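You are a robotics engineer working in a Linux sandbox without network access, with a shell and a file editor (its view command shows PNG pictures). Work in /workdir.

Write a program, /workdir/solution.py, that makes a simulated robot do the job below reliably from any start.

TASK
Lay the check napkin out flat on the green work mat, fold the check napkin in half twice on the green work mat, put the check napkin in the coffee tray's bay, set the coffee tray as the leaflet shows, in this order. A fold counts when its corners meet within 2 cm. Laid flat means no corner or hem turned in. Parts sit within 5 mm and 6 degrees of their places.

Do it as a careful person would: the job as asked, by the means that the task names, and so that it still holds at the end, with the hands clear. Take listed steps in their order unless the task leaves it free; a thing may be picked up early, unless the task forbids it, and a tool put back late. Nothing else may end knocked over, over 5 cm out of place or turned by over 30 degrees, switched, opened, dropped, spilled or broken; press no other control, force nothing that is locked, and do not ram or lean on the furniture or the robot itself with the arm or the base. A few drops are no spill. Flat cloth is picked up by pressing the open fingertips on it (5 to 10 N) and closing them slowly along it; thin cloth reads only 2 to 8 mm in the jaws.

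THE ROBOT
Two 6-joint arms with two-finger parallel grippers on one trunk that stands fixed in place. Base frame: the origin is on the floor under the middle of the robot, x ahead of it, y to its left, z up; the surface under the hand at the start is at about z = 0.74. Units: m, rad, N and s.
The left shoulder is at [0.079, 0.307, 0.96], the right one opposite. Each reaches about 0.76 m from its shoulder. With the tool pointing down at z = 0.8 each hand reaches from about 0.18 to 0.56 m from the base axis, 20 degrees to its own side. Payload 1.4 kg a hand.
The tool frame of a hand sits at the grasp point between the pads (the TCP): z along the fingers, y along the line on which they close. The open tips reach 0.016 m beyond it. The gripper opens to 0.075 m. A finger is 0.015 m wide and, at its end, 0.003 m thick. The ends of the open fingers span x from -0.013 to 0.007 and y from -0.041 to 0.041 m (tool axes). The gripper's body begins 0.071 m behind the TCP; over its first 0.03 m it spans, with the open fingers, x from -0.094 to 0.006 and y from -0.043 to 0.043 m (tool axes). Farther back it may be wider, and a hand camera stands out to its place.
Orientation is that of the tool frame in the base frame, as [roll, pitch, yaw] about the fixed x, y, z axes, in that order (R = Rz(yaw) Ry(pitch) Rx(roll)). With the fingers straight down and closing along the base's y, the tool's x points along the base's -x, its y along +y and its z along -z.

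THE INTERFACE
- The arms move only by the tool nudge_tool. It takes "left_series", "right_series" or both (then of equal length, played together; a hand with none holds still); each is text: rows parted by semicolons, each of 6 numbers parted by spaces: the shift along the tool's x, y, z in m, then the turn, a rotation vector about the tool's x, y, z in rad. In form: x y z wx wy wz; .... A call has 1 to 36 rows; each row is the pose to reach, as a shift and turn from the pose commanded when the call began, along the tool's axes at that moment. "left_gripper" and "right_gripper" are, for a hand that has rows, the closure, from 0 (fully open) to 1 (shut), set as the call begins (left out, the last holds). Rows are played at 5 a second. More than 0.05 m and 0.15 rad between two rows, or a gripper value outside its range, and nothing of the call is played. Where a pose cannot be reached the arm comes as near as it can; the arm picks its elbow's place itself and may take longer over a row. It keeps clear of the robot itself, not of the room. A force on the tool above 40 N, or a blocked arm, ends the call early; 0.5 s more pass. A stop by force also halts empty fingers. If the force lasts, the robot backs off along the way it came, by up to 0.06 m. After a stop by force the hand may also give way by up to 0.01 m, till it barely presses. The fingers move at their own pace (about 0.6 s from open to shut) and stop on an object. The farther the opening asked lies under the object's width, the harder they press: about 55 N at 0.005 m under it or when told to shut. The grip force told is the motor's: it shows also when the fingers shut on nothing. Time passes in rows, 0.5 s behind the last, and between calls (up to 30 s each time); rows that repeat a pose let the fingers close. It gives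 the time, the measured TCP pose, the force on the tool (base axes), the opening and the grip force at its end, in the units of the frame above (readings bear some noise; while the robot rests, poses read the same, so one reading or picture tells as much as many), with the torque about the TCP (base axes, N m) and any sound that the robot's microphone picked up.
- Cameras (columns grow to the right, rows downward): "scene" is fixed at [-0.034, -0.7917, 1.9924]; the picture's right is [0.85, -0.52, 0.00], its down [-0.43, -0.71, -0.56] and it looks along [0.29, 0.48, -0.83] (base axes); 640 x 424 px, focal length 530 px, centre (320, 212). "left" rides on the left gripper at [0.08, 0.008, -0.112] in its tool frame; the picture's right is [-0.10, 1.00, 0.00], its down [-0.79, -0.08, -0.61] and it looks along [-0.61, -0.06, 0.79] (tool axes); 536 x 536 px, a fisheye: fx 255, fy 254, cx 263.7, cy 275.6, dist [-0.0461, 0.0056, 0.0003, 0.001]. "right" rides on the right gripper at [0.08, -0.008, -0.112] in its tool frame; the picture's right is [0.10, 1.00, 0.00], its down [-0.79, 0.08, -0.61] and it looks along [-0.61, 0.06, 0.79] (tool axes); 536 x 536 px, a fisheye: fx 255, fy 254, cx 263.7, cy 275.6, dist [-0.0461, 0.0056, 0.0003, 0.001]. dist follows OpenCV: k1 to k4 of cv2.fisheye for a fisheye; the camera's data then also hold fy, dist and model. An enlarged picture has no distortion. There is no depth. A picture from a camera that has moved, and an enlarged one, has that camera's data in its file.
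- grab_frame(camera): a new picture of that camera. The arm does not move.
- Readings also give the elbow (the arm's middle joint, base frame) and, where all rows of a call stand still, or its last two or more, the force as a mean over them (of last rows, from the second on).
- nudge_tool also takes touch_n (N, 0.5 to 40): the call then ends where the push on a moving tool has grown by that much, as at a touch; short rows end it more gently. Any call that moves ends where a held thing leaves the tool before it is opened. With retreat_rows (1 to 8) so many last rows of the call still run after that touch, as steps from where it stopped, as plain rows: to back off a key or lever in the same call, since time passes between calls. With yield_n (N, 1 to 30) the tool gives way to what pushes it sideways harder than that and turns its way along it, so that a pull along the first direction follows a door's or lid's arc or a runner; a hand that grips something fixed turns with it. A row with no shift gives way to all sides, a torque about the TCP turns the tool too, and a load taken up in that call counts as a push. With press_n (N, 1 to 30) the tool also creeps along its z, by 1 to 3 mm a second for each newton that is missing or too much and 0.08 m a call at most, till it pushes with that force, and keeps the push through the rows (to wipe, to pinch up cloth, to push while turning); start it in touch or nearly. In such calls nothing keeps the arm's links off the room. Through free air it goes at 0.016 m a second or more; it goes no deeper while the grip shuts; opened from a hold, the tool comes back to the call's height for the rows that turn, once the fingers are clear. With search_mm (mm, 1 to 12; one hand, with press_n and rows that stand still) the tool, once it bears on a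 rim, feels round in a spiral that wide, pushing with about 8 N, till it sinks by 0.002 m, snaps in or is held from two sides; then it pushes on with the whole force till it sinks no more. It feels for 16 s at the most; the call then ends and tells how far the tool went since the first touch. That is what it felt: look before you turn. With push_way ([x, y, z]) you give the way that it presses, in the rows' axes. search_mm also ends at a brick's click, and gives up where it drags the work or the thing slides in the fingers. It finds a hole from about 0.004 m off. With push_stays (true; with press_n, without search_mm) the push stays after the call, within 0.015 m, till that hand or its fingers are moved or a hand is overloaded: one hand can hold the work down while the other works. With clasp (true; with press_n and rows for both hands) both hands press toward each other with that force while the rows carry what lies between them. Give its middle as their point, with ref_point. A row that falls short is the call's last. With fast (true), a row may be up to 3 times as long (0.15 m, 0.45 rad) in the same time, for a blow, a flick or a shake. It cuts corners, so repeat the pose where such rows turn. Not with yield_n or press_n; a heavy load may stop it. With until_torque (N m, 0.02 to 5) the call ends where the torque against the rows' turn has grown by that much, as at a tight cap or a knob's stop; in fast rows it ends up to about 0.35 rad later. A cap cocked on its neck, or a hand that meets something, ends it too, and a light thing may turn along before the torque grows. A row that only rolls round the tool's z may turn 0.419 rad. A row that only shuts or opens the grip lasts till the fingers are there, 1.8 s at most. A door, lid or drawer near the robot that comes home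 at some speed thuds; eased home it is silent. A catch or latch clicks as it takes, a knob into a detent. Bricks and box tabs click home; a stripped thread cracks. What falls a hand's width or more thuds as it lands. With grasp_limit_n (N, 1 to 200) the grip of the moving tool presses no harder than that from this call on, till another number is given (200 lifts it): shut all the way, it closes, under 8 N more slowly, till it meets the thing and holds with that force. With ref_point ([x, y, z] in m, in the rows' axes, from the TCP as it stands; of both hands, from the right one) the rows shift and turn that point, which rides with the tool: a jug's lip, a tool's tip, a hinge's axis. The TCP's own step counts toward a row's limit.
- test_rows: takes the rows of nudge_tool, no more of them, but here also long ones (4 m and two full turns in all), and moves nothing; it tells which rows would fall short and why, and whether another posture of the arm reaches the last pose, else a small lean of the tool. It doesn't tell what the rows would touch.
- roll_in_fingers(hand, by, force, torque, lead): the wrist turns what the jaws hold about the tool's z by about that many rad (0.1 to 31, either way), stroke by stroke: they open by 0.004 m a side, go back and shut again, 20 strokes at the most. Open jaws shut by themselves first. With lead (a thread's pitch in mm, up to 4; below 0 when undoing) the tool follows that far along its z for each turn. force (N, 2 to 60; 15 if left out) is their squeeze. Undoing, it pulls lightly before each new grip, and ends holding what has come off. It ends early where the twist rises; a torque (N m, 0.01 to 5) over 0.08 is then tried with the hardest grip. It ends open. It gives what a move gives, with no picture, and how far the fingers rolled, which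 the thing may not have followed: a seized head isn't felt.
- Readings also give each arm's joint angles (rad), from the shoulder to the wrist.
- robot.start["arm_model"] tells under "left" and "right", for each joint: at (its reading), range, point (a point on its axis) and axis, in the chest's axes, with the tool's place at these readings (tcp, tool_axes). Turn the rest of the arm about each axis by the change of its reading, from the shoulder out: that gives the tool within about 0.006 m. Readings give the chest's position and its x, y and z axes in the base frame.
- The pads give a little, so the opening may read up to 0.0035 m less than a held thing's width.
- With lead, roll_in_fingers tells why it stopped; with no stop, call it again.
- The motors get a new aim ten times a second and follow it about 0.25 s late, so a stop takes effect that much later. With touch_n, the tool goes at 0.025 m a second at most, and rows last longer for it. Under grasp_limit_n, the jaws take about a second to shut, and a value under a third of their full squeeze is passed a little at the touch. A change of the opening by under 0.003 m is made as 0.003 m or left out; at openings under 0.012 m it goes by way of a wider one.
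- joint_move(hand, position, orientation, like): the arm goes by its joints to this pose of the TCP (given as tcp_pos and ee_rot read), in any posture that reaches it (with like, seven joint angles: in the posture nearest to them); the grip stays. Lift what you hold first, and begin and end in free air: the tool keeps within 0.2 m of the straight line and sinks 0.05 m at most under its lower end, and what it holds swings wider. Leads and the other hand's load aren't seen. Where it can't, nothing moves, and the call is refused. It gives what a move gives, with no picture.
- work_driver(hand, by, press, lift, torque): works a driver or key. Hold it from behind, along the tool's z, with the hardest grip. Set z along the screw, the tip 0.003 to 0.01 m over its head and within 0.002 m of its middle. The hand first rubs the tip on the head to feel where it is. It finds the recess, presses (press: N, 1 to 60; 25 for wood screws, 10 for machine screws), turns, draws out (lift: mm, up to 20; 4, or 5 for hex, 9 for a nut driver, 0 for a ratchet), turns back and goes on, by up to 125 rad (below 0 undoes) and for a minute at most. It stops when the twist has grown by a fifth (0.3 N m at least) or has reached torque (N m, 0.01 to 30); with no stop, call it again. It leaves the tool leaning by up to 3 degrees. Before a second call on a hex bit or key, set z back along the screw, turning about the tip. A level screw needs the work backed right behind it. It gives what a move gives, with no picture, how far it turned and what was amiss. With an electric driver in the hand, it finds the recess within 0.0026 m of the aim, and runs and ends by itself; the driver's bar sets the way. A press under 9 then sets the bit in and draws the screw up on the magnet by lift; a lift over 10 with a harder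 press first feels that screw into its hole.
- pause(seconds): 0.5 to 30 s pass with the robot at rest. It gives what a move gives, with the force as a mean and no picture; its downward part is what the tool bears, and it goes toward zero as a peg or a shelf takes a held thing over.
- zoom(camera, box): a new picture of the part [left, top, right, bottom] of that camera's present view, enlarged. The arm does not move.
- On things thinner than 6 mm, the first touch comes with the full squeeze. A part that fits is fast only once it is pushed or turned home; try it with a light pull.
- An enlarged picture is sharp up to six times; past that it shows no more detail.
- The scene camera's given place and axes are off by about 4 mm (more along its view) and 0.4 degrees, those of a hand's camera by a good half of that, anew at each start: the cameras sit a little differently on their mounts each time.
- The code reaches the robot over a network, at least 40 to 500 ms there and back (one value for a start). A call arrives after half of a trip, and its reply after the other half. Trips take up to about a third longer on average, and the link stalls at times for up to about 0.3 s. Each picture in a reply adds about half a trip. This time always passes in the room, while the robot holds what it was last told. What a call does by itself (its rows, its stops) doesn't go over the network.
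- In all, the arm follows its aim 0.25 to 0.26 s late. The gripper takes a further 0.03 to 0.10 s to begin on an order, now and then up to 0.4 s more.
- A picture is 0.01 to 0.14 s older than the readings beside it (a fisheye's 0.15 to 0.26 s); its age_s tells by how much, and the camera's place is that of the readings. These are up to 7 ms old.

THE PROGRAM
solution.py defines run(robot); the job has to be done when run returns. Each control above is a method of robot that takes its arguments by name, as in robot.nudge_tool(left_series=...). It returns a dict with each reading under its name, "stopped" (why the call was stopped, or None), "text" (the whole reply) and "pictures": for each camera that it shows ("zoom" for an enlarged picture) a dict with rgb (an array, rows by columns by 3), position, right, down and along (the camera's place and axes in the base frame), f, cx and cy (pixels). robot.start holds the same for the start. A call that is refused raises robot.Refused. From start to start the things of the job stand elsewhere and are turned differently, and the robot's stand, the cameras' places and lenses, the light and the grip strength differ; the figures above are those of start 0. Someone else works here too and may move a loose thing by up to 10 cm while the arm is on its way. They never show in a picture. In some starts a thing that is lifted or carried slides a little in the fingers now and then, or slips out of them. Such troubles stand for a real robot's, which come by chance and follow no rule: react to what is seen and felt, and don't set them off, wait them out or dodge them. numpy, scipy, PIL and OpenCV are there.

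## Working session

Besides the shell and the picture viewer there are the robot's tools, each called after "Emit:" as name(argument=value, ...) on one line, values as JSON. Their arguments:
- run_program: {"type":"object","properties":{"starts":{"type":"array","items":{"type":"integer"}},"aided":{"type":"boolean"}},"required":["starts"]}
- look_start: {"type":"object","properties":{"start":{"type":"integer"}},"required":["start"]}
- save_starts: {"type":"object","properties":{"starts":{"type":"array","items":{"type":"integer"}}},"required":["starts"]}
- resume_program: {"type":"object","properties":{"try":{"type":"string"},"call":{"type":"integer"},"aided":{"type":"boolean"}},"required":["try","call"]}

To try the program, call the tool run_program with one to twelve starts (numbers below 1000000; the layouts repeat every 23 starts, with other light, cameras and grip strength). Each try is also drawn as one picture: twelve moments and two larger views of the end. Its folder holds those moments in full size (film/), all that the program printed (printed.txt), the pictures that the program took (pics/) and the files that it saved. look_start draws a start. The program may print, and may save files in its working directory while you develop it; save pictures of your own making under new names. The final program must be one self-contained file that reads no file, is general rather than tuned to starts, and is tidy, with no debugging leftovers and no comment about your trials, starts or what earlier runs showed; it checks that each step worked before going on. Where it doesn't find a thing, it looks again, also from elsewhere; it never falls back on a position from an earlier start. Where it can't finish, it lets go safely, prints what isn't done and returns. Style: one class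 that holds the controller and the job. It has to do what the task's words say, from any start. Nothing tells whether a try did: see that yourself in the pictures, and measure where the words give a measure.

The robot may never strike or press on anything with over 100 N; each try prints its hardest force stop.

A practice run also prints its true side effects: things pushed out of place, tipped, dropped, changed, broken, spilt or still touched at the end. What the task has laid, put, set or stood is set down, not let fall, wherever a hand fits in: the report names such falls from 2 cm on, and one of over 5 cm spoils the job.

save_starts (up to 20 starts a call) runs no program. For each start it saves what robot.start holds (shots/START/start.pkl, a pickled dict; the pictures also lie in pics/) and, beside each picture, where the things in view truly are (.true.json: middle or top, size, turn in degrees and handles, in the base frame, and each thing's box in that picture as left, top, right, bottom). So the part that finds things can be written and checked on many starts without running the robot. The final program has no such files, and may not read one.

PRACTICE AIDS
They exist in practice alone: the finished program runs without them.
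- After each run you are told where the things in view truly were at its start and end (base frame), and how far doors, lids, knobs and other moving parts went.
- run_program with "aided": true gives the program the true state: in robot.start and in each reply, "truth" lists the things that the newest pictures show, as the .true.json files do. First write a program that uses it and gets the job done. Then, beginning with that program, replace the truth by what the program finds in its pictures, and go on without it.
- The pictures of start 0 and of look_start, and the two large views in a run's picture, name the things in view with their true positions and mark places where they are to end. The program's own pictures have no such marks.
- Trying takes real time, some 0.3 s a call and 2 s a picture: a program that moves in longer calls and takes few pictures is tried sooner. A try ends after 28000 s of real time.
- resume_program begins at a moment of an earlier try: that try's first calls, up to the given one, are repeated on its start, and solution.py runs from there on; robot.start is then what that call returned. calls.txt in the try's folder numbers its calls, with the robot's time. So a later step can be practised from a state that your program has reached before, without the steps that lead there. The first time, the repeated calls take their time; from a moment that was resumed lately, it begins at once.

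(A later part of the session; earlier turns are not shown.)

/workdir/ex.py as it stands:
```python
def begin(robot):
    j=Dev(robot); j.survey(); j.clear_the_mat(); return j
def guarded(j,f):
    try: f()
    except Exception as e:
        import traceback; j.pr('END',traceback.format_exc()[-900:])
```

```bash
cd /workdir && cat src/d_napkin.py src/dev.py; cat e_carry.py e_carry2.py; tail -30 e.py; cat mk.sh lr.sh
```

```text
# ---------------------------------------------------------------- finding the napkin

def disc(radius):
    size = 2 * int(round(radius / CELL)) + 1
    return cv2.getStructuringElement(cv2.MORPH_ELLIPSE, (size, size))


def grown(mask, radius):
    """The mask grown by a radius, or shrunk where that is negative."""
    change = cv2.dilate if radius > 0 else cv2.erode
    return change(mask.astype(np.uint8), disc(abs(radius))) > 0


def blurred(image, sigma):
    return cv2.GaussianBlur(image.astype(np.float32), (0, 0), sigma / CELL)


def unhidden(view, points):
    """Which points lie in the picture and clear of the camera's own gripper."""
    pixels = project(view, points)
    free = ((pixels > 0) & (pixels < np.array(view["rgb"].shape[1::-1]) - 1)).all(-1)
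    if "hand" in view:
        tip, axes = view["hand"]
        eye = (view["position"] - tip) @ axes
        rays = (points - view["position"]) @ axes
        x, y, _ = np.moveaxis(eye + rays * (-eye[2] / np.maximum(rays[..., 2:], 1e-3)), -1, 0)
        beside = np.abs(y) - view["opening"] / 2
        past = 0.009 - x
        free &= (past < 0) | (beside > 0.006 + 0.7 * past) | ((beside < -0.004 - 0.1 * past) & (past < 0.1))
    return free


def cloth_mask(rgb, free):
    """The largest patch of red and white check on the green mat."""
    green = free & (greenness(rgb) > 0.06)
    if green.sum() < 500:
        return np.zeros_like(free)
    red, blue = (tint - np.median(tint[green]) for tint in tints(rgb))
    light = free * rgb[..., 0] / np.median(rgb[green, 0])
    spots = (red - blurred(np.clip(red, 0.25, 1), 0.008) > 0.1) & (red > 0.5) & (red + 2 * blue > 0.4)
    spots = grown(grown(spots & (light > 0.55), -0.002), 0.002)
    white = (light > 1.35) | (free & (rgb[..., 0] > 245))
    rough = grown(spots, 0.026) & (red > 0.12) & (white | ((light > 0.5) & (red > 0.3)))
    count, labels = cv2.connectedComponents(grown(grown(rough, -0.004), 0.004).astype(np.uint8))
    votes = np.bincount(labels[spots], minlength=count + 1)[1:]
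    if votes.max() < 40:
        return np.zeros_like(free)
    rough = binary_fill_holes(grown(grown(rough & grown(labels == 1 + votes.argmax(), 0.008), 0.004), -0.004))
    halfway = sum(change(rgb[..., 0], disc(0.008)) for change in (cv2.erode, cv2.dilate)) / 2
    mask = binary_fill_holes(grown(rough, -0.004) | (rough & (rgb[..., 0] > halfway)))
    return blurred(mask, 0.002) > 0.5


def within(pose, half, places):
    """Which places lie in a rectangle of these half sides."""
    return (np.abs(unplaced(pose, places)) < half).all(-1)


def weave_of(rgb, mask, places):
    """A complex field: its angle is four times the weave's heading, its size tells how plain
    the check is there (near one where the cloth lies flat)."""
    weight = blurred(mask, 0.016) + 1e-3
    red = tints(rgb)[0]
    red = mask * (red - blurred(mask * red, 0.016) / weight)
    headings = np.arange(0, 180, 7.5)
    phases = [2 * np.pi / CHECK * places @ way(heading) for heading in headings]
    waves = np.array([np.hypot(blurred(red * np.cos(p), 0.016), blurred(red * np.sin(p), 0.016)) for p in phases])
    pairs = waves[:12] * waves[12:]
    field = np.tensordot(np.exp(4j * np.radians(headings[:12])), pairs, 1)
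    return field / (0.55 * blurred(red ** 2, 0.016) * weight + 1e-6)


def read_napkin(view, middle, off_limits, half=0.29):
    """What a view shows of the napkin round a place, or None. Off_limits lists rectangles."""
    places = grid(middle, half, CELL)
    rgb = from_above(view, places, TABLE + 0.002)
    free = unhidden(view, at_height(places, TABLE))
    for pose, sides in off_limits:
        free &= ~within(pose, sides, places)
    mask = cloth_mask(rgb, free) & free
    contours = cv2.findContours(mask.astype(np.uint8), cv2.RETR_EXTERNAL, cv2.CHAIN_APPROX_NONE)[0]
    if mask.sum() * CELL ** 2 < 0.003:
        return None
    cells = max(contours, key=len)[:, 0, ::-1]
    free[[0, -1]] = free[:, [0, -1]] = False
    return {"places": places, "rgb": rgb, "free": free, "mask": mask, "outline": places[tuple(cells.T)],
            "cut": grown(~free, 0.004)[tuple(cells.T)], "middle": places[mask].mean(0),
            "area": mask.sum() * (CELL / NAPKIN) ** 2, "weave": weave_of(rgb, mask, places),
            "depth": cv2.distanceTransform(mask.astype(np.uint8), cv2.DIST_L2, 5) * CELL - CELL / 2}


def looked_up(napkin, name, places):
    """The values of one of the napkin's maps at places."""
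    cells = np.rint((places - napkin["places"][0, 0]) / CELL).astype(int)
    return napkin[name][tuple(np.moveaxis(np.clip(cells, 0, len(napkin["mask"]) - 1), -1, 0))]


def pinchable(napkin, places, heading):
    """At which places both fingertips of a hand with this heading come down on the cloth."""
    feet = placed(np.r_[0, 0, heading], list(product((-0.006, 0.01), (-PINCH / 2, PINCH / 2))))
    return looked_up(napkin, "depth", places[:, None] + feet).min(1) > 0.005


def weave_heading(napkin):
    """The heading of the napkin's threads that lies nearest to zero."""
    return np.degrees(np.angle(napkin["weave"][napkin["mask"]].mean())) / 4


def best_turn(napkin):
    """The turn after which the two neatest opposite hems lie at the sides, and the worst one near."""
    heading = weave_heading(napkin)
    band = np.array(list(product(np.linspace(0.12, 0.16, 9), np.linspace(-0.16, 0.16, 33))))
    neat = {}
    for side in (0, 90, 180, 270):
        places = placed(np.r_[napkin["middle"], heading + side], band)
        plain = (looked_up(napkin, "weave", places) * np.exp(-4j * np.radians(heading))).real
        neat[side] = np.mean(looked_up(napkin, "mask", places) * (0.5 + np.minimum(plain, 0.5)))
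    merits = {turn: neat[(90 - turn) % 360] + neat[(270 - turn) % 360] + 0.3 * (neat[-turn % 360] - neat[(180 - turn) % 360])
              for turn in (0, 90, -90) if abs(turn - heading) < 110}
    return max(merits, key=merits.get) - heading


def tips_of(napkin):
    """The outline's outer vertices, anticlockwise."""
    hull = cv2.convexHull(napkin["outline"].astype(np.float32))
    return cv2.approxPolyDP(hull, 0.007, True)[:, 0].astype(float)


def hems_of(napkin):
    """Stretches of the outline along which the cloth lies flat with its weave running that way.
    Gives the worth of each and, near its two ends, a place to pinch and the hem's heading there;
    the cloth lies to the left of that heading."""
    hems, outline = [], napkin["outline"]
    for start, end in permutations(tips_of(napkin), 2):
        span, along = length(end - start), unit(end - start)
        inward = along @ about_z(-90)[:2, :2]
        ahead, deep = (outline - start) @ along, (outline - start) @ inward
        if not 0.6 * NAPKIN < span < 1.15 * NAPKIN or deep.min() < -0.04:
            continue
        run = np.arange(0, span, CELL)
        line = start + run[:, None] * along
        depths = np.arange(-0.042, 0.04, CELL / 2)
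        inset = depths[looked_up(napkin, "mask", line[:, None] + depths[:, None] * inward).argmax(1)]
        edge = line + np.convolve(np.pad(inset, 10, "edge"), np.full(21, 1 / 21), "valid")[:, None] * inward
        headings = heading_of(np.gradient(edge, axis=0))
        weave = looked_up(napkin, "weave", edge + 0.02 * inward) * np.exp(-4j * np.radians(headings))
        fit = (weave / np.maximum(np.abs(weave), 0.6)).real - 0.04 * np.maximum(np.abs(wrap(headings - heading_of(along))) - 12, 0)
        # The sides that meet the hem tell where its corners are, even if these are turned in.
        first, last = (2 * outermost(ahead[deep < 0.045]) - outermost(ahead[deep < 0.09]) for outermost in (np.min, np.max))
        wanted = np.array([min(first, 0) + STUB, max(last, span) - STUB])
        ends = np.where((run > 0.02) & (run < span - 0.02), np.minimum(fit, 0.5) - 15 * np.abs(run - wanted[:, None]), -9).argmax(1)
        if fit[ends].min() > 0 and ends[1] - ends[0] > 0.16 / CELL:
            reach = run[ends[1]] - run[ends[0]] - np.abs(run[ends] - wanted).sum()
            worth = reach * (min(fit[ends].min(), 0.6) + np.maximum(fit, 0).mean()) / 1.6
            hems.append((worth, [(edge[i] + 0.008 * inward, headings[i] + np.degrees(np.angle(weave[i])) / 4) for i in ends]))
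    return sorted(hems, key=lambda hem: -hem[0])


def quadrangle(napkin):
    """The four corners (anticlockwise) where the outline's sides meet, how far the cloth falls
    short of each, and how far the outline strays from its sides."""
    outline = napkin["outline"]
    corners = cv2.boxPoints(cv2.minAreaRect(outline.astype(np.float32))).astype(float)
    corners = corners[np.argsort(heading_of(corners - corners.mean(0)))]
    for _ in range(2):
        sides = np.roll(corners, -1, 0) - corners
        normals = unit(sides) @ about_z(90)[:2, :2]
        offsets = outline[:, None] - corners
        off, run = (offsets * normals).sum(2), (offsets * unit(sides)).sum(2)
        inner = (run > 0.02) & (run < length(sides) - 0.02) & (np.abs(off).argmin(1)[:, None] == range(4))
        if inner.sum(0).min() < 8:
            return corners, np.ones(4), 1.0
        lines = np.array([cv2.fitLine(outline[own].astype(np.float32), cv2.DIST_L1, 0, 1e-4, 1e-4)[:, 0]
                          for own in inner.T], float)
        normals = lines[:, :2] @ about_z(90)[:2, :2]
        levels = (normals * lines[:, 2:]).sum(1)
        corners = np.array([np.linalg.lstsq(normals[[i - 1, i]], levels[[i - 1, i]], rcond=None)[0] for i in range(4)])
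    return corners, length(outline[:, None] - corners).min(0), np.abs(off[inner]).max()


def side_middles(napkin):
    corners = quadrangle(napkin)[0]
    return (corners + np.roll(corners, 1, 0)) / 2


def halving_thread(napkin, heading):
    """Both ends, the right one first, of the thread that halves the napkin and runs about this
    way. It is followed by the pattern, so that skew and wrinkles don't mislead."""
    places, mask = napkin["places"], napkin["mask"]
    red = tints(napkin["rgb"])[0]
    red = mask * (red - blurred(mask * red, 0.016) / (blurred(mask, 0.016) + 1e-3))
    rate = 2 * np.pi / CHECK
    across = max(way(heading + 90 + np.arange(-8, 8.1, 0.5)),
                 key=lambda direction: abs((red * np.exp(-1j * rate * places @ direction)).sum()))
    wave = red * np.exp(-1j * rate * places @ across)
    wave = (blurred(wave.real, 0.016) + 1j * blurred(wave.imag, 0.016)) / wave.sum()
    counted = {**napkin, "count": places @ across + np.angle(wave) / rate}
    outline = napkin["outline"]
    count = looked_up(counted, "count", outline)
    aside = (outline - napkin["middle"]) @ way(heading)
    ahead = (outline - napkin["middle"]) @ across
    half = np.mean([np.median(count[(np.abs(aside) < 0.09) & (side * ahead > 0)]) for side in (-1, 1)])
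    return [outline[(side * aside > 0) & (np.abs(count - half) < 0.008)].mean(0) for side in (-1, 1)]


def shift_between(before, after, place, reach=0.04):
    """How far the cloth round a place lies shifted in a later reading, and the share that fits."""
    def marks(napkin, places):
        red = tints(looked_up(napkin, "rgb", places))[0]
        mask = looked_up(napkin, "mask", places)
        return (mask * (1 + 0.25 * np.tanh((red - np.median(red[mask])) / 0.15)) if mask.any() else mask).astype(np.float32)

    small, large = grid(place, 0.19, CELL), grid(place, 0.19 + reach, CELL)
    old, new = marks(before, small), marks(after, large)
    old_free, new_free = (looked_up(n, "free", p).astype(np.float32) for n, p in ((before, small), (after, large)))
    weight = old_free * (0.06 + np.exp(-(length(small - place) / 0.07) ** 2)).astype(np.float32)
    squares, overlap, count = (cv2.matchTemplate(a * new_free, b * weight, cv2.TM_CCORR) for a, b in
                               ((new ** 2, 1), (new, old), (1, old ** 2)))
    shifts = grid((0, 0), reach, CELL)
    fit = 2 * overlap / (squares + count + 0.02 * (weight * old ** 2).sum() + 1e-6)
    merit = fit - length(shifts) ** 2 * 10
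    near = np.maximum(merit - merit.max() + 0.004, 0) * (length(shifts - shifts.reshape(-1, 2)[merit.argmax()]) < 0.005)
    return np.tensordot(near, shifts, 2) / near.sum(), fit.flat[merit.argmax()]

import pickle, time
np.set_printoptions(precision=4,suppress=True,linewidth=170)
A=np.array
class Tap:
    def __init__(s,robot,job): s.r=robot; s.job=job; s.start=robot.start; s.Refused=getattr(robot,'Refused',Exception); s.n=0
    def __getattr__(s,name):
        def f(**k):
            r=getattr(s.r,name)(**k); s.n+=1
            if r.get('truth') is not None: s.job.truth=r['truth']
            return r
        return f
class Dev(CoffeeJob):
    def __init__(s,robot):
        s.logf=open('log.txt','w'); s.t0=time.time(); s.truth=robot.start.get('truth'); s.nv=0
        CoffeeJob.__init__(s,Tap(robot,s))
    def pr(s,*a): print(*a,file=s.logf,flush=True)
    def play(s,series,opening=None,**o):
        import sys
        f=sys._getframe(1); names=[]
        while f and len(names)<3:
            if f.f_code.co_name not in('move','travel','<lambda>'): names.append(f.f_code.co_name)
            f=f.f_back
        try: CoffeeJob.play(s,series,opening,**o)
        except Trouble as e:
            s.pr('TROUBLE',e,[(k,v) for k,v in s.reply.items() if 'out of reach' in k]); raise
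        finally:
            for h in series:
                p,R=s.pose(h)
                s.pr(' ','<'.join(names[:2]),'c%d'%s.robot.n,'t',s.reply['clock'],int(time.time()-s.t0),h[0],p.round(3),'err',((p-s.goal[h][0])*1000).round(0),'F',s.reply[h+'_contact_force'],'w',s.width(h),s.reply[h+'_grip_force'])
    def look(s,camera):
        v=CoffeeJob.look(s,camera); s.nv+=1
        import sys
        d={k:x for k,x in v.items() if k!='rgb'}; d['truth']=s.truth; d['by']=sys._getframe(1).f_code.co_name; d['png']=cv2.imencode('.png',v['rgb'])[1]; d['widths']={h:s.width(h) for h in HANDS}; d['poses']={h:s.pose(h) for h in HANDS}
        pickle.dump(d,open('view%03d.pkl'%s.nv,'wb')); s.pr('  view',s.nv,camera,d['by'])
        return v
    def sight_tray(s,view,guess=None):
        t=time.process_time(); r=CoffeeJob.sight_tray(s,view,guess)
        s.pr('SIGHT',view['camera'],s.tray.round(4) if r else None,len(s.trays),[np.r_[np.degrees(s.arms[h]['error'][:6]),1000*s.arms[h]['error'][6:]].round(1).tolist() for h in HANDS],'cpu %.1f'%(time.process_time()-t)); return r
    def thing(s,n):
        t=s.truth['things'] if isinstance(s.truth,dict) else s.truth
        return [x for x in t if x['name']==n][0]
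    def nap(s,tag=''):
        n=[x for x in (s.truth['things'] if isinstance(s.truth,dict) else s.truth or []) if x['name']=='check napkin']
        if not n: return np.zeros((0,3))
        n=n[0]; s.pr('NAP',tag,n['own_corners'],n['lies_open'],n['top_z']); return np.array(n['own_corners'])

    def save(s,tag):
        d={k:v for k,v in s.__dict__.items() if k not in('robot','logf','reply','t0')}; d['calls']=s.robot.n
        pickle.dump(d,open('state_%s.pkl'%tag,'wb')); s.pr('SAVED',tag,'call',s.robot.n,'clock',s.reply['clock'])
    def top(s,hand,place,tag='',z=1.04,back=0.12,turn=0):
        s.travel({hand:s.viewpoint(hand,A(place),z,back,turn)},hold=1); v=s.look(hand)
        im=from_above(v,grid(place,0.27,0.001),TABLE+0.002)[::-1,::-1,::-1].astype(np.uint8).copy()
        C=s.nap(tag)
        for i,c in enumerate(C): cv2.putText(im,str(i),(int(270-(c[1]-place[1])*1000)-4,int(270-(c[0]-place[0])*1000)+4),0,0.45,(255,0,0),1)
        cv2.imwrite('top%03d_%s.png'%(s.nv,tag),im); return C
    P={}
    def snap(s,tag):
        for h in s.P.get('snap',()):
            im=s.robot.grab_frame(camera=h)['pictures'][h]['rgb']; s.ns=getattr(s,'ns',0)+1
            cv2.imwrite('snap%03d_%s_%s.png'%(s.ns,h[0],tag),im[110:340,130:400,::-1])
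    def find_napkin(s):
        n=CoffeeJob.find_napkin(s); C=s.nap('look')
        im=cv2.resize(np.ascontiguousarray(n['rgb'][::-1,::-1,::-1]).astype(np.uint8),None,fx=1.5,fy=1.5); top=n['places'][-1,-1]
        px=lambda p:tuple(int(x) for x in np.rint(((top-A(p)[:2])[::-1]/CELL+.5)*1.5-.5))
        for i,c in enumerate(C): cv2.putText(im,str(i),px(c+A([-.005,.005,0])),0,0.45,(255,0,0),1)
        s.im=im; s.top_=top; s.imname='top%03d.png'%s.nv; cv2.imwrite(s.imname,im); s.save('v%d'%s.nv); return n
    def pinch(s,napkin,grips,*a,**k):
        px=lambda p:tuple(int(x) for x in np.rint(((s.top_-A(p)[:2])[::-1]/CELL+.5)*1.5-.5))
        for p,h,*l in grips.values():
            for sg in(1,-1): cv2.line(s.im,px(p+sg*.02*way(h+90)-.006*way(h)),px(p+sg*.02*way(h+90)+.01*way(h)),(0,0,0),2)
        cv2.imwrite(s.imname,s.im); return CoffeeJob.pinch(s,napkin,grips,*a,**k)
def resumed(robot,path):
    s=Dev.__new__(Dev); s.__dict__.update(pickle.load(open(path,'rb'))); s.logf=open('log.txt','w'); s.t0=time.time()
    s.robot=Tap(robot,s); s.robot.n=s.calls; s.reply=robot.start; s.__dict__.setdefault('tried',[]); s.__dict__.setdefault('last_step',[])
    for arm in s.arms.values(): arm.setdefault('pressing',False)
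    if 'home' not in s.arms['left']:
        for h,arm in s.arms.items(): arm['error']=np.zeros(12); arm['home']=inverse(arm,[0.35,0.3*SIDE[h],0.9],pointing(0))[0]
        s.calibrate(); s.calibrate(); s.mounts={h:(A([0.0804,0.0079*SIDE[h],-0.128]),None) for h in HANDS}
    return s
def variant():
    import glob
    return max(int(f.split('/')[-1][:3]) for f in glob.glob('/workdir/runs/*'))
def lay4(j,tag):
    n=[x for x in (j.truth['things'] if isinstance(j.truth,dict) else j.truth or []) if x['name']=='check napkin']
    if not n: return
    C=A(n[0]['own_corners']); D=length(C[:,None]-C)[np.triu_indices(4,1)]
    j.pr('L',tag,'open',n[0]['lies_open'],'y',(1000*(C[:,1]-C[1,1])).round().astype(int).tolist(),'x',(1000*(C[:,0]-C[1,0])).round().astype(int).tolist(),'z',(1000*(C[:,2]-TABLE)).round().astype(int).tolist(),'D',np.sort(1000*D).round().astype(int).tolist(),'top %d'%(1000*(n[0]['top_z']-TABLE)),'hz %d'%(1000*(j.pose('right')[0][2]-TABLE)),'t',j.reply['clock'])
Dev.lay4=lay4
def truth_parts(t):
    t=t['things'] if isinstance(t,dict) else t
    return [(x['name'].split()[-1],A([*x['centre'][:2],x['foot_top_z'][0]]),x) for x in t if x['name'].split()[-1] in PARTS]
def note(j,tag,kind,miss):
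    out=''
    if j.truth:
        try:
            if tag.startswith('close'):
                p=min([p for kk,p,x in truth_parts(j.truth) if kk==kind],key=lambda p:length(p-miss)); miss=miss-p
            else:
                k=j.thing('coffee tray'); T=A([*k['centre'][:2],k['yaw']+90]); seat=seat_of(T,*SETTING[j.done-(tag=='set')])
                p,x=min([(p,x) for kk,p,x in truth_parts(j.truth) if kk==kind],key=lambda r:length(r[0]-seat)); out='true %s tilt %s'%((1000*(p-seat)).round(0),x['tilt'])
        except Exception as e: out=repr(e)
    j.pr('N',tag,kind,(1000*miss).round(1),out,'F',j.reply['left_contact_force'],'w',j.width('left'))
Dev.note=note
def found(j,r):
    T=truth_parts(j.truth) if j.truth else []
    j.pr('FOUND',*['%s %.2f/%d'%(k[:3],s,min(999,1000*min([length(q[:2]-p[:2]) for kk,q,_ in T if kk==k]+[9]))) for s,k,p in r])
Dev.found=found
def snap_set(j,kind):
    if j.truth: j.look('left'); j.note('set',kind,np.zeros(3))
Dev.snap_set=snap_set
def layout(j):
    import json
    c=A(j.thing('crockery tray')['centre'][:2])
    def at(s):
        t=json.load(open(f'/workdir/shots/{s}/pics/000_scene.true.json'))['things']
        return A([x for x in t if x['name']=='crockery tray'][0]['centre'][:2])
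    return min(range(23),key=lambda s:length(at(s)-c))
def rel(j,tag):
    n=[x for x in (j.truth['things'] if isinstance(j.truth,dict) else j.truth or []) if x['name']=='check napkin']
    if not n: return
    C=A(n[0]['own_corners'])[j.order]; tip,axes=j.goal['right']; h=heading_of(-axes[:2,0]); R=1000*unplaced(np.r_[tip[:2],h],C)
    D=length(C[:,None]-C).max()
    j.pr('C %-8s'%tag,'side',R[:,0].round().astype(int).tolist(),'fwd',(-R[:,1]).round().astype(int).tolist(),'z',(1000*(C[:,2]-TABLE)).round().astype(int).tolist(),'D %d'%(1000*D),'top %d'%(1000*(n[0]['top_z']-TABLE)),'w',j.width('right'))
def stack_order(j,napkin):
    C=j.nap('strip'); o=np.argsort(C[:,1]); F=j.flatC
    r=o[:2][np.argsort(F[o[:2],0])]; l=o[2:][np.argsort(-F[o[2:],0])]; j.order=np.r_[r,l]
def fold1(j,napkin):
    j.flatC=j.nap('flat'); CoffeeJob.fold_lengthwise(j,napkin)
def fold2(j,napkin):
    stack_order(j,napkin); CoffeeJob.fold_over(j,napkin)
def carry(j,napkin):
    P=j.P; z=P.get('z',0.06); off=P.get('off',0); hand='right'
    folds, hems = sorted(side_middles(napkin), key=lambda middle: middle[0])[::3]
    heading = heading_of(hems - folds) + 90
    hems=hems-off*way(heading); inward=way(heading+90)
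    j.hover({hand:(hems+(PLEAT-SCOOP/2)*inward,heading,0,2.5)},SCOOP); rel(j,'before')
    grip = j.scoop(napkin, hems, inward, heading); rel(j,'scooped')
    j.travel({hand: standing(grip + [0.01, 0], z, heading)}, TABLE + z, pace=0.022); rel(j,'lifted')
    left = way(j.tray[2] + 90)
    end = placed(j.tray, [BAY-off, 0]) - (NAPKIN / 4 - PLEAT) * left
    rim = end + 0.19 * left
    turned = grip + min(length(rim - grip) / 2, 0.1) * unit(rim - grip) + [0.03, 0]
    j.move({hand: [standing(turned, z, (heading + 2 * j.tray[2]) / 3),standing(rim,z,j.tray[2])]},pace=0.022); rel(j,'turned')
    back=P.get('back',0)
    for tag,p,zz in (('on rim',end+0.11*left,z),('over',end+(z-0.02)*left,z),('down',end-back*left,0.026),('back',end,0.022))[:4 if back else 3]:
        j.move({hand:standing(p,zz,j.tray[2])},pace=0.022); rel(j,tag)
    j.jaws({hand: 0.06}); rel(j,'open')
    j.move({hand: j.raised(hand)}); rel(j,'away')
Dev.fold_lengthwise=fold1; Dev.fold_over=fold2; Dev.put_in_bay=carry
def baylook(j,tag):
    n=j.napkin_in_bay(); j.lay4(tag)
    if n:
        im=cv2.resize(np.ascontiguousarray(n['rgb'][::-1,::-1,::-1]).astype(np.uint8),None,fx=2,fy=2); cv2.imwrite('top%03d.png'%j.nv,im)
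def scoop2(j,napkin,edge,inward,heading,drop):
    hand='right'; sg=inward@way(heading+90); tilt=lambda w:sg*np.degrees(np.arcsin(drop/max(w,0.03)))
    aim=edge+(PLEAT-SCOOP/2)*inward
    j.hover({hand:(aim,heading,0,tilt(SCOOP))},SCOOP); rel(j,'before')
    place=j.refined(hand,napkin,aim); j.come_down({hand:(place,heading,0,tilt(SCOOP))}); j.snap('press')
    for w in np.linspace(SCOOP,0,5)[1:]:
        j.press_on_cloth({hand:(place+(SCOOP-w)/2*inward,heading,0,tilt(w+SCOOP/8))}); j.jaws({hand:w},grasp_limit_n=30,slips=True); j.snap('w')
        j.pr('M',w,j.reply['right_moment'],j.reply['right_contact_force'])
    j.jaws({hand:0},grasp_limit_n=200,slips=True)
    j.move({hand:j.raised(hand,TABLE+0.012)},pace=0.01,slips=True)
    return j.goal[hand][0][:2]
def carry2(j,napkin):
    P=j.P; z=P.get('z',0.06); hand='right'
    folds, hems = sorted(side_middles(napkin), key=lambda middle: middle[0])[::3]
    heading = heading_of(hems - folds) + 90; inward=way(heading+90)
    grip = scoop2(j,napkin, hems, inward, heading,P.get('drop',0.0045)); rel(j,'scooped')
    j.travel({hand: standing(grip + [0.01, 0], z, heading)}, TABLE + z, pace=0.022); rel(j,'lifted')
    left = way(j.tray[2] + 90); H=j.tray[2]
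    end = placed(j.tray, [BAY, 0]) - (NAPKIN / 4 - PLEAT) * left
    rim = end + 0.19 * left
    turned = grip + min(length(rim - grip) / 2, 0.1) * unit(rim - grip) + [0.03, 0]
    j.move({hand: [standing(turned, z, (heading + 2 * H) / 3),standing(rim,z,H),standing(end+(z-0.02)*left,z,H),standing(end,P.get('low',0.026),H,0,P.get('tilt',0))]},pace=0.022); rel(j,'down')
    j.jaws({hand: P.get('open',0.06)}); rel(j,'open'); j.snap('open')
    j.move({hand: standing(end,0.06,H)}); rel(j,'away'); j.snap('away')
    for what in P.get('iron',()):
        if what=='press':
            at=end-P.get('at',0.018)*left
            j.move({hand:standing(at,0.05,H)},opening={hand:0}); j.move({hand:standing(at,0.01,H)},pace=0.012,push={hand:-7*UP},slips=True); j.snap('pressed')
        if what=='plough':
            pin=end+0.012*left
            def pose(w,z): return standing(pin-w/2*left,z,H,0,-np.degrees(0.002/max(w,0.02)))
            j.move({hand:pose(0.006,0.05)},opening={hand:0.006}); j.move({hand:pose(0.006,0.01)},pace=0.012,push={hand:-6*UP},slips=True)
            for w in np.linspace(0.006,0.07,6)[1:]: j.move({hand:pose(w,0.01)},pace=0.012,opening={hand:w},push={hand:-6*UP},slips=True)
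            j.snap('ploughed')
        j.move({hand:j.raised(hand,TABLE+0.05)}); j.move({hand: standing(end,0.06,H)}); rel(j,what); j.snap(what)
def from_state(robot):
    import glob
    t=robot.start['clock']
    for d,v in STATES:
        l=[x for x in open(f'/workdir/runs/{d}/log.txt') if x.startswith(f'SAVED v{v} ')][0]
        if abs(float(l.split()[-1])-t+0.4)<0.6: break
    j=resumed(robot,f'/workdir/runs/{d}/state_v{v}.pkl'); j.truth=robot.start.get('truth'); j.pr('L from',d,v,t)
    return j,j.read_napkin(j.look('right'),j.napkin_at)
    left = way(j.tray[2] + 90); H=j.tray[2]
    end = placed(j.tray, [BAY, 0]) - (NAPKIN / 4 - PLEAT) * left
    rim = end + 0.19 * left
    turned = grip + min(length(rim - grip) / 2, 0.1) * unit(rim - grip) + [0.03, 0]
    j.move({hand: [standing(turned, z, (heading + 2 * H) / 3),standing(rim,z,H),standing(end+(z-0.02)*left,z,H),standing(end,P.get('low',0.026),H,0,P.get('tilt',0))]},pace=0.022); rel(j,'down')
    j.jaws({hand: P.get('open',0.06)}); rel(j,'open'); j.snap('open')
    j.move({hand: standing(end,0.06,H)}); rel(j,'away'); j.snap('away')
    for what in P.get('iron',()):
        if what=='press':
            at=end-P.get('at',0.018)*left
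            j.move({hand:standing(at,0.05,H)},opening={hand:0}); j.move({hand:standing(at,0.01,H)},pace=0.012,push={hand:-7*UP},slips=True); j.snap('pressed')
        if what=='plough':
            pin=end+0.012*left
            def pose(w,z): return standing(pin-w/2*left,z,H,0,-np.degrees(0.002/max(w,0.02)))
            j.move({hand:pose(0.006,0.05)},opening={hand:0.006}); j.move({hand:pose(0.006,0.01)},pace=0.012,push={hand:-6*UP},slips=True)
            for w in np.linspace(0.006,0.07,6)[1:]: j.move({hand:pose(w,0.01)},pace=0.012,opening={hand:w},push={hand:-6*UP},slips=True)
            j.snap('ploughed')
        j.move({hand:j.raised(hand,TABLE+0.05)}); j.move({hand: standing(end,0.06,H)}); rel(j,what); j.snap(what)
def from_state(robot):
    import glob
    t=robot.start['clock']
    for d,v in STATES:
        l=[x for x in open(f'/workdir/runs/{d}/log.txt') if x.startswith(f'SAVED v{v} ')][0]
        if abs(float(l.split()[-1])-t)<3: break
    j=resumed(robot,f'/workdir/runs/{d}/state_v{v}.pkl'); j.truth=robot.start.get('truth'); j.pr('L from',d,v,t)
    return j,j.read_napkin(j.look('right'),j.napkin_at)
STATES=[('101_start48',24),('101_start44',25)]
def run(robot):
    j,n=from_state(robot); j.P=dict(iron=['press','plough'],snap=['right'])
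    guarded(j,lambda:(carry2(j,n),baylook(j,'bay')))
#!/bin/bash
# usage: mk.sh experiment.py
cat src/?_*.py | sed '/^def run(robot)/,$d' > solution.py; cat src/dev.py $1 >> solution.py; python3 -m py_compile solution.py
#!/bin/bash
for d in $(for r in "$@"; do ls -d runs/${r}*; done); do echo == $d; grep -h "^L \|^TROUBLE\|SAVED [a-uw-z]\|^FAILED\|^SLANT\|^END\|^ATTEMPT${X:+\|$X}" $d/log.txt | cut -c1-${W:-170}; tail -n 2 $d/printed.txt | cut -c1-200; done
```

```bash
cd /workdir && for d in runs/100* runs/101* runs/102* runs/103*; do echo == $d; grep -h "^L folds [12]\|^L out\|^L smoothed\|^C \|^L bay" $d/log.txt | cut -c1-150 | tail -16; done
```

```text
== runs/100_start39
L folds 1 open 0.5 y [-15, 0, 327, 319] x [-12, 0, -1, 4] z [3, 1, 4, 4] D [9, 19, 319, 327, 334, 342] top 10 hz 298 t 301.1
L out open 0.26 y [-14, 0, 10, 2] x [-11, 0, -23, -10] z [3, 1, 17, 6] D [11, 16, 18, 19, 30, 30] top 22 hz 74 t 330.1
L smoothed open 0.26 y [-11, 0, 3, 5] x [-10, 0, -13, -7] z [2, 1, 4, 4] D [6, 9, 14, 14, 15, 16] top 18 hz 60 t 340.3
L smoothed open 0.27 y [-11, 0, 6, 6] x [-9, 0, -6, -5] z [3, 1, 5, 4] D [1, 8, 9, 14, 17, 17] top 19 hz 61 t 347.8
L smoothed open 0.27 y [-12, 0, 5, 5] x [-10, 0, -4, -4] z [3, 1, 5, 4] D [1, 7, 8, 16, 18, 18] top 16 hz 62 t 355.4
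L folds 2 open 0.27 y [-12, 0, 5, 5] x [-10, 0, -4, -4] z [3, 1, 5, 4] D [1, 7, 8, 16, 18, 18] top 16 hz 300 t 359.4
L bay open 0.25 y [2, 0, -7, -9] x [-10, 0, 13, 11] z [7, 7, 9, 7] D [3, 10, 14, 15, 24, 25] top 26 hz 283 t 391.0
L bay folds None [[-93, -86], [94, -74], [93, 96], [-83, 105]]
L bay folds 2 [[-86, 105], [-92, -75], [90, -67], [89, 94]]
== runs/100_start40
== runs/100_start41
L folds 1 open 0.51 y [-329, 0, 9, -320] x [-6, 0, -14, -5] z [2, 1, 1, 8] D [11, 17, 320, 329, 329, 338] top 9 hz 296 t 296.1
L out open 0.25 y [-32, 0, -20, -25] x [2, 0, -11, 4] z [2, 28, 27, 9] D [10, 23, 24, 31, 32, 41] top 30 hz 73 t 333.4
L smoothed open 0.26 y [-14, 0, -20, -6] x [0, 0, -13, 3] z [1, 7, 6, 6] D [7, 10, 15, 15, 21, 24] top 18 hz 58 t 344.6
L smoothed open 0.26 y [-14, 0, -20, -6] x [0, 0, -11, 3] z [1, 7, 5, 6] D [7, 10, 13, 15, 20, 23] top 16 hz 59 t 352.9
L smoothed open 0.26 y [-13, 0, -19, -5] x [-2, 0, -13, 1] z [1, 6, 5, 6] D [5, 10, 13, 14, 20, 23] top 16 hz 60 t 361.1
L folds 2 open 0.26 y [-13, 0, -19, -5] x [-2, 0, -13, 1] z [1, 6, 5, 6] D [5, 10, 13, 14, 20, 23] top 16 hz 300 t 365.4
L bay open 0.26 y [11, 0, 15, 10] x [-15, 0, -27, -14] z [7, 9, 13, 11] D [4, 14, 14, 17, 19, 31] top 29 hz 281 t 397.3
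L bay folds None [[-97, -95], [99, -87], [91, 91], [-89, 98]]
L bay folds None [[-85, 95], [-84, -93], [94, -89], [85, 92]]
== runs/100_start42
L folds 1 open 0.51 y [11, 0, -334, -324] x [-6, 0, -17, -10] z [1, 2, 2, 1] D [12, 13, 324, 334, 335, 345] top 14 hz 297 t 290.9
L out open 0.25 y [2, 0, -60, -52] x [7, 0, 9, 15] z [10, 14, 2, 1] D [8, 10, 55, 56, 62, 63] top 40 hz 73 t 331.1
L smoothed open 0.26 y [4, 0, 9, 17] x [-1, 0, 1, 7] z [8, 3, 1, 1] D [6, 9, 9, 10, 17, 18] top 17 hz 59 t 343.1
L smoothed open 0.26 y [6, 0, 8, 16] x [-1, 0, 0, 6] z [7, 3, 1, 1] D [6, 7, 8, 10, 14, 17] top 13 hz 59 t 351.8
L smoothed open 0.26 y [7, 0, 8, 17] x [0, 0, 0, 6] z [7, 3, 1, 1] D [6, 8, 8, 11, 13, 18] top 15 hz 59 t 361.0
L folds 2 open 0.26 y [7, 0, 8, 17] x [0, 0, 0, 6] z [7, 3, 1, 1] D [6, 8, 8, 11, 13, 18] top 15 hz 300 t 365.3
L bay open 0.25 y [1, 0, 0, 0] x [7, 0, 9, 27] z [8, 7, 7, 6] D [2, 7, 9, 18, 20, 27] top 24 hz 281 t 400.3
L bay folds 2 [[-84, -92], [98, -73], [83, 98], [-102, 86]]
L bay folds None [[-87, 87], [-86, -82], [87, -81], [105, 95]]
== runs/100_start43
L folds 1 open 0.5 y [2, 0, -331, -331] x [2, 0, 8, 4] z [3, 4, 2, 1] D [3, 4, 331, 331, 333, 333] top 16 hz 298 t 251.3
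L out open 0.26 y [16, 0, 1, 2] x [0, 0, 16, 12] z [18, 3, 1, 1] D [4, 12, 16, 22, 25, 28] top 23 hz 72 t 282.5
L smoothed open 0.26 y [12, 0, 3, 4] x [4, 0, 14, 10] z [6, 3, 2, 1] D [4, 11, 11, 13, 14, 14] top 17 hz 59 t 293.0
L smoothed open 0.26 y [10, 0, 3, 5] x [3, 0, 12, 9] z [5, 3, 1, 1] D [4, 9, 10, 11, 12, 13] top 14 hz 60 t 300.9
L smoothed open 0.26 y [8, 0, 3, 5] x [5, 0, 11, 8] z [5, 4, 1, 1] D [4, 6, 9, 9, 10, 12] top 14 hz 60 t 308.8
L folds 2 open 0.26 y [8, 0, 3, 5] x [5, 0, 11, 8] z [5, 4, 1, 1] D [4, 6, 9, 9, 10, 12] top 14 hz 300 t 312.9
L bay open 0.25 y [-6, 0, 0, 3] x [4, 0, -6, -5] z [7, 9, 7, 7] D [3, 6, 6, 7, 12, 13] top 26 hz 281 t 344.0
L bay folds None [[-104, -78], [103, -102], [103, 93], [-100, 101]]
L bay folds 2 [[-84, 100], [-84, -83], [83, -72], [87, 94]]
== runs/101_start44
L out open 0.25 y [-17, 0, -19, -6] x [23, 0, 11, 25] z [2, 14, 13, 2] D [11, 16, 22, 22, 28, 31] top 34 hz 72 t 247.9
L smoothed open 0.26 y [-8, 0, -17, 4] x [16, 0, 3, 18] z [1, 7, 5, 2] D [12, 16, 17, 19, 19, 26] top 35 hz 59 t 259.5
L smoothed open 0.26 y [-6, 0, -16, 6] x [7, 0, -3, 10] z [1, 7, 4, 2] D [11, 12, 13, 14, 17, 26] top 26 hz 60 t 267.8
L smoothed open 0.26 y [-6, 0, -16, 6] x [5, 0, -5, 8] z [1, 7, 4, 2] D [10, 11, 12, 14, 17, 26] top 17 hz 58 t 276.6
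L folds 2 open 0.26 y [-6, 0, -16, 6] x [5, 0, -5, 8] z [1, 7, 4, 2] D [10, 11, 12, 14, 17, 26] top 17 hz 301 t 280.8
C before   side [-78, -66, -89, -72] fwd [19, 21, 9, 14] z [1, 2, 4, 7] D 25 top 17 w 0.0536
C scooped  side [-64, -54, -81, -62] fwd [35, 29, 26, 29] z [1, 7, 19, 30] D 29 top 37 w 0.0034
C lifted   side [-26, -42, -67, -48] fwd [33, 31, 35, 35] z [19, 49, 60, 69] D 57 top 85 w 0.0034
C turned   side [-24, -45, -67, -49] fwd [28, 32, 39, 37] z [16, 49, 60, 66] D 62 top 86 w 0.0032
C on rim   side [-12, -41, -68, -47] fwd [-11, 26, 32, 34] z [9, 41, 53, 62] D 83 top 87 w 0.0032
C over     side [-19, -41, -66, -46] fwd [2, 31, 37, 39] z [7, 42, 55, 62] D 75 top 85 w 0.0032
C down     side [-8, -48, -68, -46] fwd [-37, 22, 30, 36] z [7, 7, 15, 25] D 90 top 53 w 0.0032
C back     side [-10, -56, -72, -51] fwd [-36, 27, 31, 36] z [7, 7, 9, 17] D 91 top 45 w 0.0032
C open     side [-10, -68, -84, -73] fwd [-36, 29, 27, 38] z [7, 6, 9, 7] D 97 top 29 w 0.0598
C away     side [-10, -68, -84, -73] fwd [-36, 29, 27, 38] z [7, 6, 9, 7] D 97 top 29 w 0.0598
L bay open 0.24 y [75, 0, 10, 9] x [61, 0, -12, 4] z [7, 7, 9, 6] D [10, 16, 16, 87, 97, 98] top 29 hz 281 t 320.4
== runs/101_start45
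== runs/101_start46
== runs/101_start47
== runs/101_start48
L folds 1 open 0.51 y [7, 0, -328, -326] x [-1, 0, 2, -2] z [1, 1, 1, 1] D [4, 7, 326, 328, 333, 335] top 11 hz 297 t 209.9
L out open 0.26 y [8, 0, -49, -47] x [1, 0, -1, -5] z [10, 12, 1, 1] D [4, 8, 49, 50, 56, 58] top 19 hz 73 t 245.2
L smoothed open 0.26 y [10, 0, 3, 6] x [6, 0, -4, -8] z [9, 3, 2, 1] D [5, 5, 10, 13, 14, 17] top 13 hz 59 t 256.9
L smoothed open 0.26 y [9, 0, 3, 6] x [4, 0, -4, -8] z [9, 3, 1, 1] D [5, 5, 10, 12, 13, 15] top 15 hz 61 t 266.0
L smoothed open 0.26 y [11, 0, 4, 6] x [1, 0, -4, -8] z [10, 3, 2, 1] D [5, 6, 10, 12, 13, 14] top 12 hz 59 t 274.8
L folds 2 open 0.26 y [11, 0, 4, 6] x [1, 0, -4, -8] z [10, 3, 2, 1] D [5, 6, 10, 12, 13, 14] top 12 hz 300 t 279.3
C before   side [-57, -60, -64, -53] fwd [8, 12, 16, 17] z [1, 2, 3, 10] D 13 top 12 w 0.054
C scooped  side [-66, -57, -46, -44] fwd [25, 23, 26, 15] z [1, 9, 12, 47] D 52 top 47 w 0.0032
C lifted   side [-79, -57, -56, -50] fwd [34, 17, 16, 12] z [1, 79, 80, 103] D 108 top 102 w 0.0032
C turned   side [-32, -61, -63, -60] fwd [26, 22, 14, 10] z [1, 75, 79, 88] D 93 top 97 w 0.0032
C on rim   side [-32, -58, -64, -60] fwd [-54, 24, 12, 7] z [1, 76, 81, 88] D 111 top 98 w 0.0032
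C over     side [-10, -59, -64, -60] fwd [-109, 21, 12, 7] z [0, 76, 81, 89] D 158 top 99 w 0.0032
C down     side [48, -52, -61, -57] fwd [-180, 25, 9, 3] z [17, 25, 31, 37] D 228 top 50 w 0.0032
C open     side [48, -58, -52, -43] fwd [-180, 34, 46, 43] z [19, 7, 7, 17] D 247 top 43 w 0.06
C away     side [48, -58, -52, -43] fwd [-180, 34, 46, 43] z [19, 7, 7, 17] D 247 top 43 w 0.06
L bay open 0.26 y [3, 0, 12, 227] x [8, 0, -7, 97] z [17, 7, 7, 19] D [13, 14, 20, 239, 241, 247] top 43 hz 281 t 321.9
== runs/102_start48
C before   side [-77, -79, -83, -72] fwd [8, 12, 16, 17] z [1, 2, 3, 10] D 13 top 12 w 0.054
C scooped  side [-77, -76, -82, -73] fwd [20, 21, 25, 24] z [5, 6, 9, 21] D 16 top 27 w 0.003
C lifted   side [-63, -59, -61, -62] fwd [28, 31, 35, 27] z [23, 27, 27, 64] D 41 top 76 w 0.003
C down     side [-73, -68, -77, -63] fwd [8, 13, 19, 23] z [7, 7, 8, 25] D 25 top 50 w 0.003
C open     side [-80, -76, -88, -70] fwd [5, 11, 16, 25] z [7, 8, 7, 8] D 22 top 31 w 0.06
C away     side [-80, -76, -88, -70] fwd [5, 11, 16, 25] z [7, 8, 7, 8] D 22 top 31 w 0.06
C press    side [-88, -87, -97, -80] fwd [0, 4, 10, 19] z [7, 7, 7, 10] D 20 top 26 w 0.0
C plough   side [-90, -89, -99, -83] fwd [-12, -8, -3, 7] z [7, 7, 7, 12] D 20 top 30 w 0.07
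L bay open 0.26 y [-9, 0, 6, 10] x [16, 0, 10, 9] z [12, 7, 7, 7] D [4, 12, 13, 17, 19, 21] top 30 hz 279 t 342.7
== runs/103_start44
```

```bash
cd /workdir && for d in runs/100* runs/101*; do echo == $d; grep -h -B1 "^L folds [01]" $d/log.txt | grep -v "^--" | cut -c1-175; done; grep -n "def \|^#" ex.py | head -30; ls *.py | tr '\n' ' '
```

```text
== runs/100_start39
QUAD area 1.02 [[0.295, -0.158], [0.621, -0.164], [0.621, 0.167], [0.292, 0.177]] short [0.005 0.004 0.002 0.007] stray 0.004 sides [0.326 0.329 0.331 0.335]
L folds 0 open 0.97 y [-4, 0, 330, 327] x [324, 0, -4, 318] z [2, 4, 1, 1] D [322, 324, 330, 331, 456, 468] top 11 hz 300 t 266.7
QUAD area 0.52 [[0.288, -0.228], [0.451, -0.235], [0.461, 0.109], [0.296, 0.105]] short [0.003 0.011 0.008 0.002] stray 0.003 sides [0.163 0.166 0.333 0.344]
L folds 1 open 0.5 y [-15, 0, 327, 319] x [-12, 0, -1, 4] z [3, 1, 4, 4] D [9, 19, 319, 327, 334, 342] top 10 hz 298 t 301.1
== runs/100_start40
QUAD area 1.01 [[0.301, -0.227], [0.624, -0.233], [0.617, 0.1], [0.292, 0.1]] short [0.004 0.005 0.004 0.006] stray 0.008 sides [0.324 0.326 0.327 0.333]
L folds 0 open 0.96 y [-6, 0, -331, -330] x [-313, 0, 17, -308] z [1, 1, 1, 3] D [313, 324, 325, 331, 451, 463] top 11 hz 300 t 139.4
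QUAD area 1.03 [[0.293, -0.228], [0.623, -0.239], [0.624, 0.097], [0.297, 0.107]] short [0.004 0.006 0.004 0.007] stray 0.005 sides [0.327 0.331 0.334 0.336]
L folds 0 open 0.98 y [3, 0, -333, -326] x [-318, 0, 5, -325] z [3, 1, 1, 2] D [318, 329, 330, 333, 460, 466] top 8 hz 302 t 227.3
QUAD area 1.03 [[0.295, -0.225], [0.621, -0.237], [0.626, 0.099], [0.299, 0.109]] short [0.003 0.005 0.003 0.007] stray 0.005 sides [0.326 0.328 0.335 0.336]
L folds 0 open 0.98 y [5, 0, -332, -323] x [-321, 0, -1, -329] z [4, 1, 1, 2] D [321, 328, 328, 332, 461, 465] top 7 hz 297 t 308.3
QUAD area 1.03 [[0.289, -0.224], [0.614, -0.243], [0.631, 0.089], [0.297, 0.11]] short [0.003 0.002 0.004 0.007] stray 0.005 sides [0.326 0.333 0.334 0.334]
L folds 0 open 0.98 y [15, 0, -333, -313] x [-326, 0, -14, -339] z [4, 1, 1, 2] D [326, 326, 328, 333, 461, 467] top 8 hz 300 t 394.6
QUAD area 1.04 [[0.287, -0.225], [0.615, -0.242], [0.628, 0.093], [0.296, 0.109]] short [0.003 0.002 0.004 0.007] stray 0.004 sides [0.328 0.333 0.334 0.335]
L folds 0 open 0.98 y [11, 0, -332, -316] x [-325, 0, -9, -339] z [5, 1, 1, 2] D [325, 327, 330, 332, 463, 466] top 6 hz 300 t 481.3
== runs/100_start41
QUAD area 1.05 [[0.326, -0.157], [0.656, -0.164], [0.672, 0.171], [0.339, 0.181]] short [0.009 0.003 0.004 0.005] stray 0.006 sides [0.33  0.333 0.335 0.338]
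L folds 0 open 0.98 y [-330, 0, -8, -339] x [-8, 0, 325, 313] z [8, 1, 1, 3] D [321, 325, 330, 331, 461, 463] top 10 hz 300 t 261.2
QUAD area 0.53 [[0.323, -0.265], [0.489, -0.269], [0.492, 0.072], [0.327, 0.072]] short [0.003 0.007 0.009 0.003] stray 0.004 sides [0.165 0.166 0.337 0.341]
L folds 1 open 0.51 y [-329, 0, 9, -320] x [-6, 0, -14, -5] z [2, 1, 1, 8] D [11, 17, 320, 329, 329, 338] top 9 hz 296 t 296.1
== runs/100_start42
QUAD area 1.02 [[0.287, -0.158], [0.615, -0.169], [0.615, 0.162], [0.287, 0.173]] short [0.004 0.004 0.003 0.01 ] stray 0.005 sides [0.328 0.328 0.331 0.331]
L folds 0 open 0.96 y [7, 0, -332, -323] x [-321, 0, 6, -320] z [3, 1, 1, 2] D [321, 326, 330, 332, 455, 471] top 9 hz 298 t 150.8
QUAD area 1.03 [[0.297, -0.169], [0.621, -0.158], [0.611, 0.173], [0.277, 0.165]] short [0.004 0.003 0.005 0.009] stray 0.005 sides [0.325 0.331 0.334 0.335]
L folds 0 open 0.97 y [-12, 0, -329, -345] x [-323, 0, 23, -302] z [1, 1, 1, 3] D [323, 325, 330, 334, 459, 469] top 8 hz 300 t 247.7
QUAD area 0.52 [[0.279, -0.228], [0.441, -0.236], [0.461, 0.102], [0.297, 0.109]] short [0.004 0.005 0.007 0.002] stray 0.003 sides [0.163 0.164 0.337 0.339]
L folds 1 open 0.51 y [11, 0, -334, -324] x [-6, 0, -17, -10] z [1, 2, 2, 1] D [12, 13, 324, 334, 335, 345] top 14 hz 297 t 290.9
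== runs/100_start43
QUAD area 1.01 [[0.293, -0.203], [0.621, -0.215], [0.621, 0.115], [0.293, 0.127]] short [0.007 0.003 0.002 0.009] stray 0.010 sides [0.328 0.328 0.33  0.33 ]
L folds 0 open 0.96 y [1, 0, -331, -322] x [-316, 0, 13, -314] z [1, 5, 1, 1] D [316, 323, 327, 331, 450, 467] top 10 hz 300 t 130.5
QUAD area 1.03 [[0.282, -0.218], [0.61, -0.223], [0.614, 0.109], [0.278, 0.114]] short [0.005 0.003 0.003 0.008] stray 0.007 sides [0.328 0.332 0.332 0.336]
L folds 0 open 0.98 y [-3, 0, -332, -332] x [-331, 0, 3, -324] z [1, 1, 2, 1] D [327, 329, 331, 332, 464, 469] top 6 hz 299 t 215.1
QUAD area 0.51 [[0.294, -0.226], [0.459, -0.226], [0.459, 0.108], [0.3, 0.108]] short [0.001 0.002 0.004 0.008] stray 0.006 sides [0.159 0.165 0.334 0.334]
L folds 1 open 0.5 y [2, 0, -331, -331] x [2, 0, 8, 4] z [3, 4, 2, 1] D [3, 4, 331, 331, 333, 333] top 16 hz 298 t 251.3
== runs/101_start44
QUAD area 0.98 [[0.286, -0.167], [0.615, -0.163], [0.627, 0.152], [0.297, 0.152]] short [0.004 0.006 0.009 0.004] stray 0.008 sides [0.316 0.319 0.33  0.33 ]
L folds 0 open 0.94 y [-320, 0, 4, -313] x [-11, 0, 315, 315] z [2, 2, 1, 1] D [315, 317, 320, 326, 444, 460] top 14 hz 339 t 163.1
QUAD area 0.51 [[0.296, -0.224], [0.46, -0.235], [0.468, 0.104], [0.306, 0.104]] short [0.001 0.009 0.009 0.004] stray 0.006 sides [0.162 0.164 0.328 0.339]
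L folds 1 open 0.5 y [-331, 0, 9, -320] x [-8, 0, -7, -6] z [1, 1, 2, 2] D [11, 11, 320, 329, 331, 340] top 13 hz 296 t 207.2
== runs/101_start45
== runs/101_start46
== runs/101_start47
QUAD area 1.02 [[0.289, -0.149], [0.617, -0.164], [0.621, 0.169], [0.29, 0.179]] short [0.002 0.002 0.004 0.003] stray 0.008 sides [0.328 0.328 0.332 0.334]
L folds 0 open 0.96 y [1, 0, -333, -320] x [-326, 0, 2, -323] z [6, 1, 4, 1] D [321, 325, 326, 333, 455, 468] top 11 hz 302 t 126.5
== runs/101_start48
QUAD area 1.02 [[0.299, -0.267], [0.627, -0.267], [0.617, 0.065], [0.292, 0.065]] short [0.005 0.004 0.006 0.002] stray 0.006 sides [0.326 0.328 0.332 0.332]
L folds 0 open 0.96 y [-2, 0, -328, -333] x [-316, 0, 22, -306] z [5, 1, 1, 1] D [316, 328, 329, 331, 452, 470] top 12 hz 299 t 148.5
QUAD area 0.53 [[0.292, -0.269], [0.456, -0.269], [0.461, 0.069], [0.296, 0.069]] short [0.002 0.004 0.007 0.001] stray 0.002 sides [0.164 0.166 0.338 0.338]
L folds 1 open 0.51 y [7, 0, -328, -326] x [-1, 0, 2, -2] z [1, 1, 1, 1] D [4, 7, 326, 328, 333, 335] top 11 hz 297 t 209.9
1:def begin(robot):
3:def guarded(j,f):
big.py core0.py core1.py cz.py e.py e10.py e11.py e2.py e3.py e4.py e5.py e6.py e7.py e8.py e9.py e_carry.py e_carry2.py e_cloth.py e_parts_exp.py ex.py ex2.py ex3.py ex4.py kin.py lib.py mont.py pl.py seq.py show.py snaps.py solution.py t1.py t10.py t11.py t12.py t13.py t14.py t15.py t16.py t17.py t18.py t19.py t2.py t20.py t21.py t22.py t23.py t24.py t25.py t26.py t27.py t28.py t3.py t4.py t40.py t41.py t42.py t43.py t44.py t45.py t46.py t47.py t48.py t49.py t5.py t50.py t51.py t52.py t53.py t54.py t55.py t56.py t57.py t58.py t6.py t60.py t61.py t62.py t63.py t64.py t65.py t66.py t67.py t68.py t7.py t8.py t9.py tops.py vis.py vs.py 
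```

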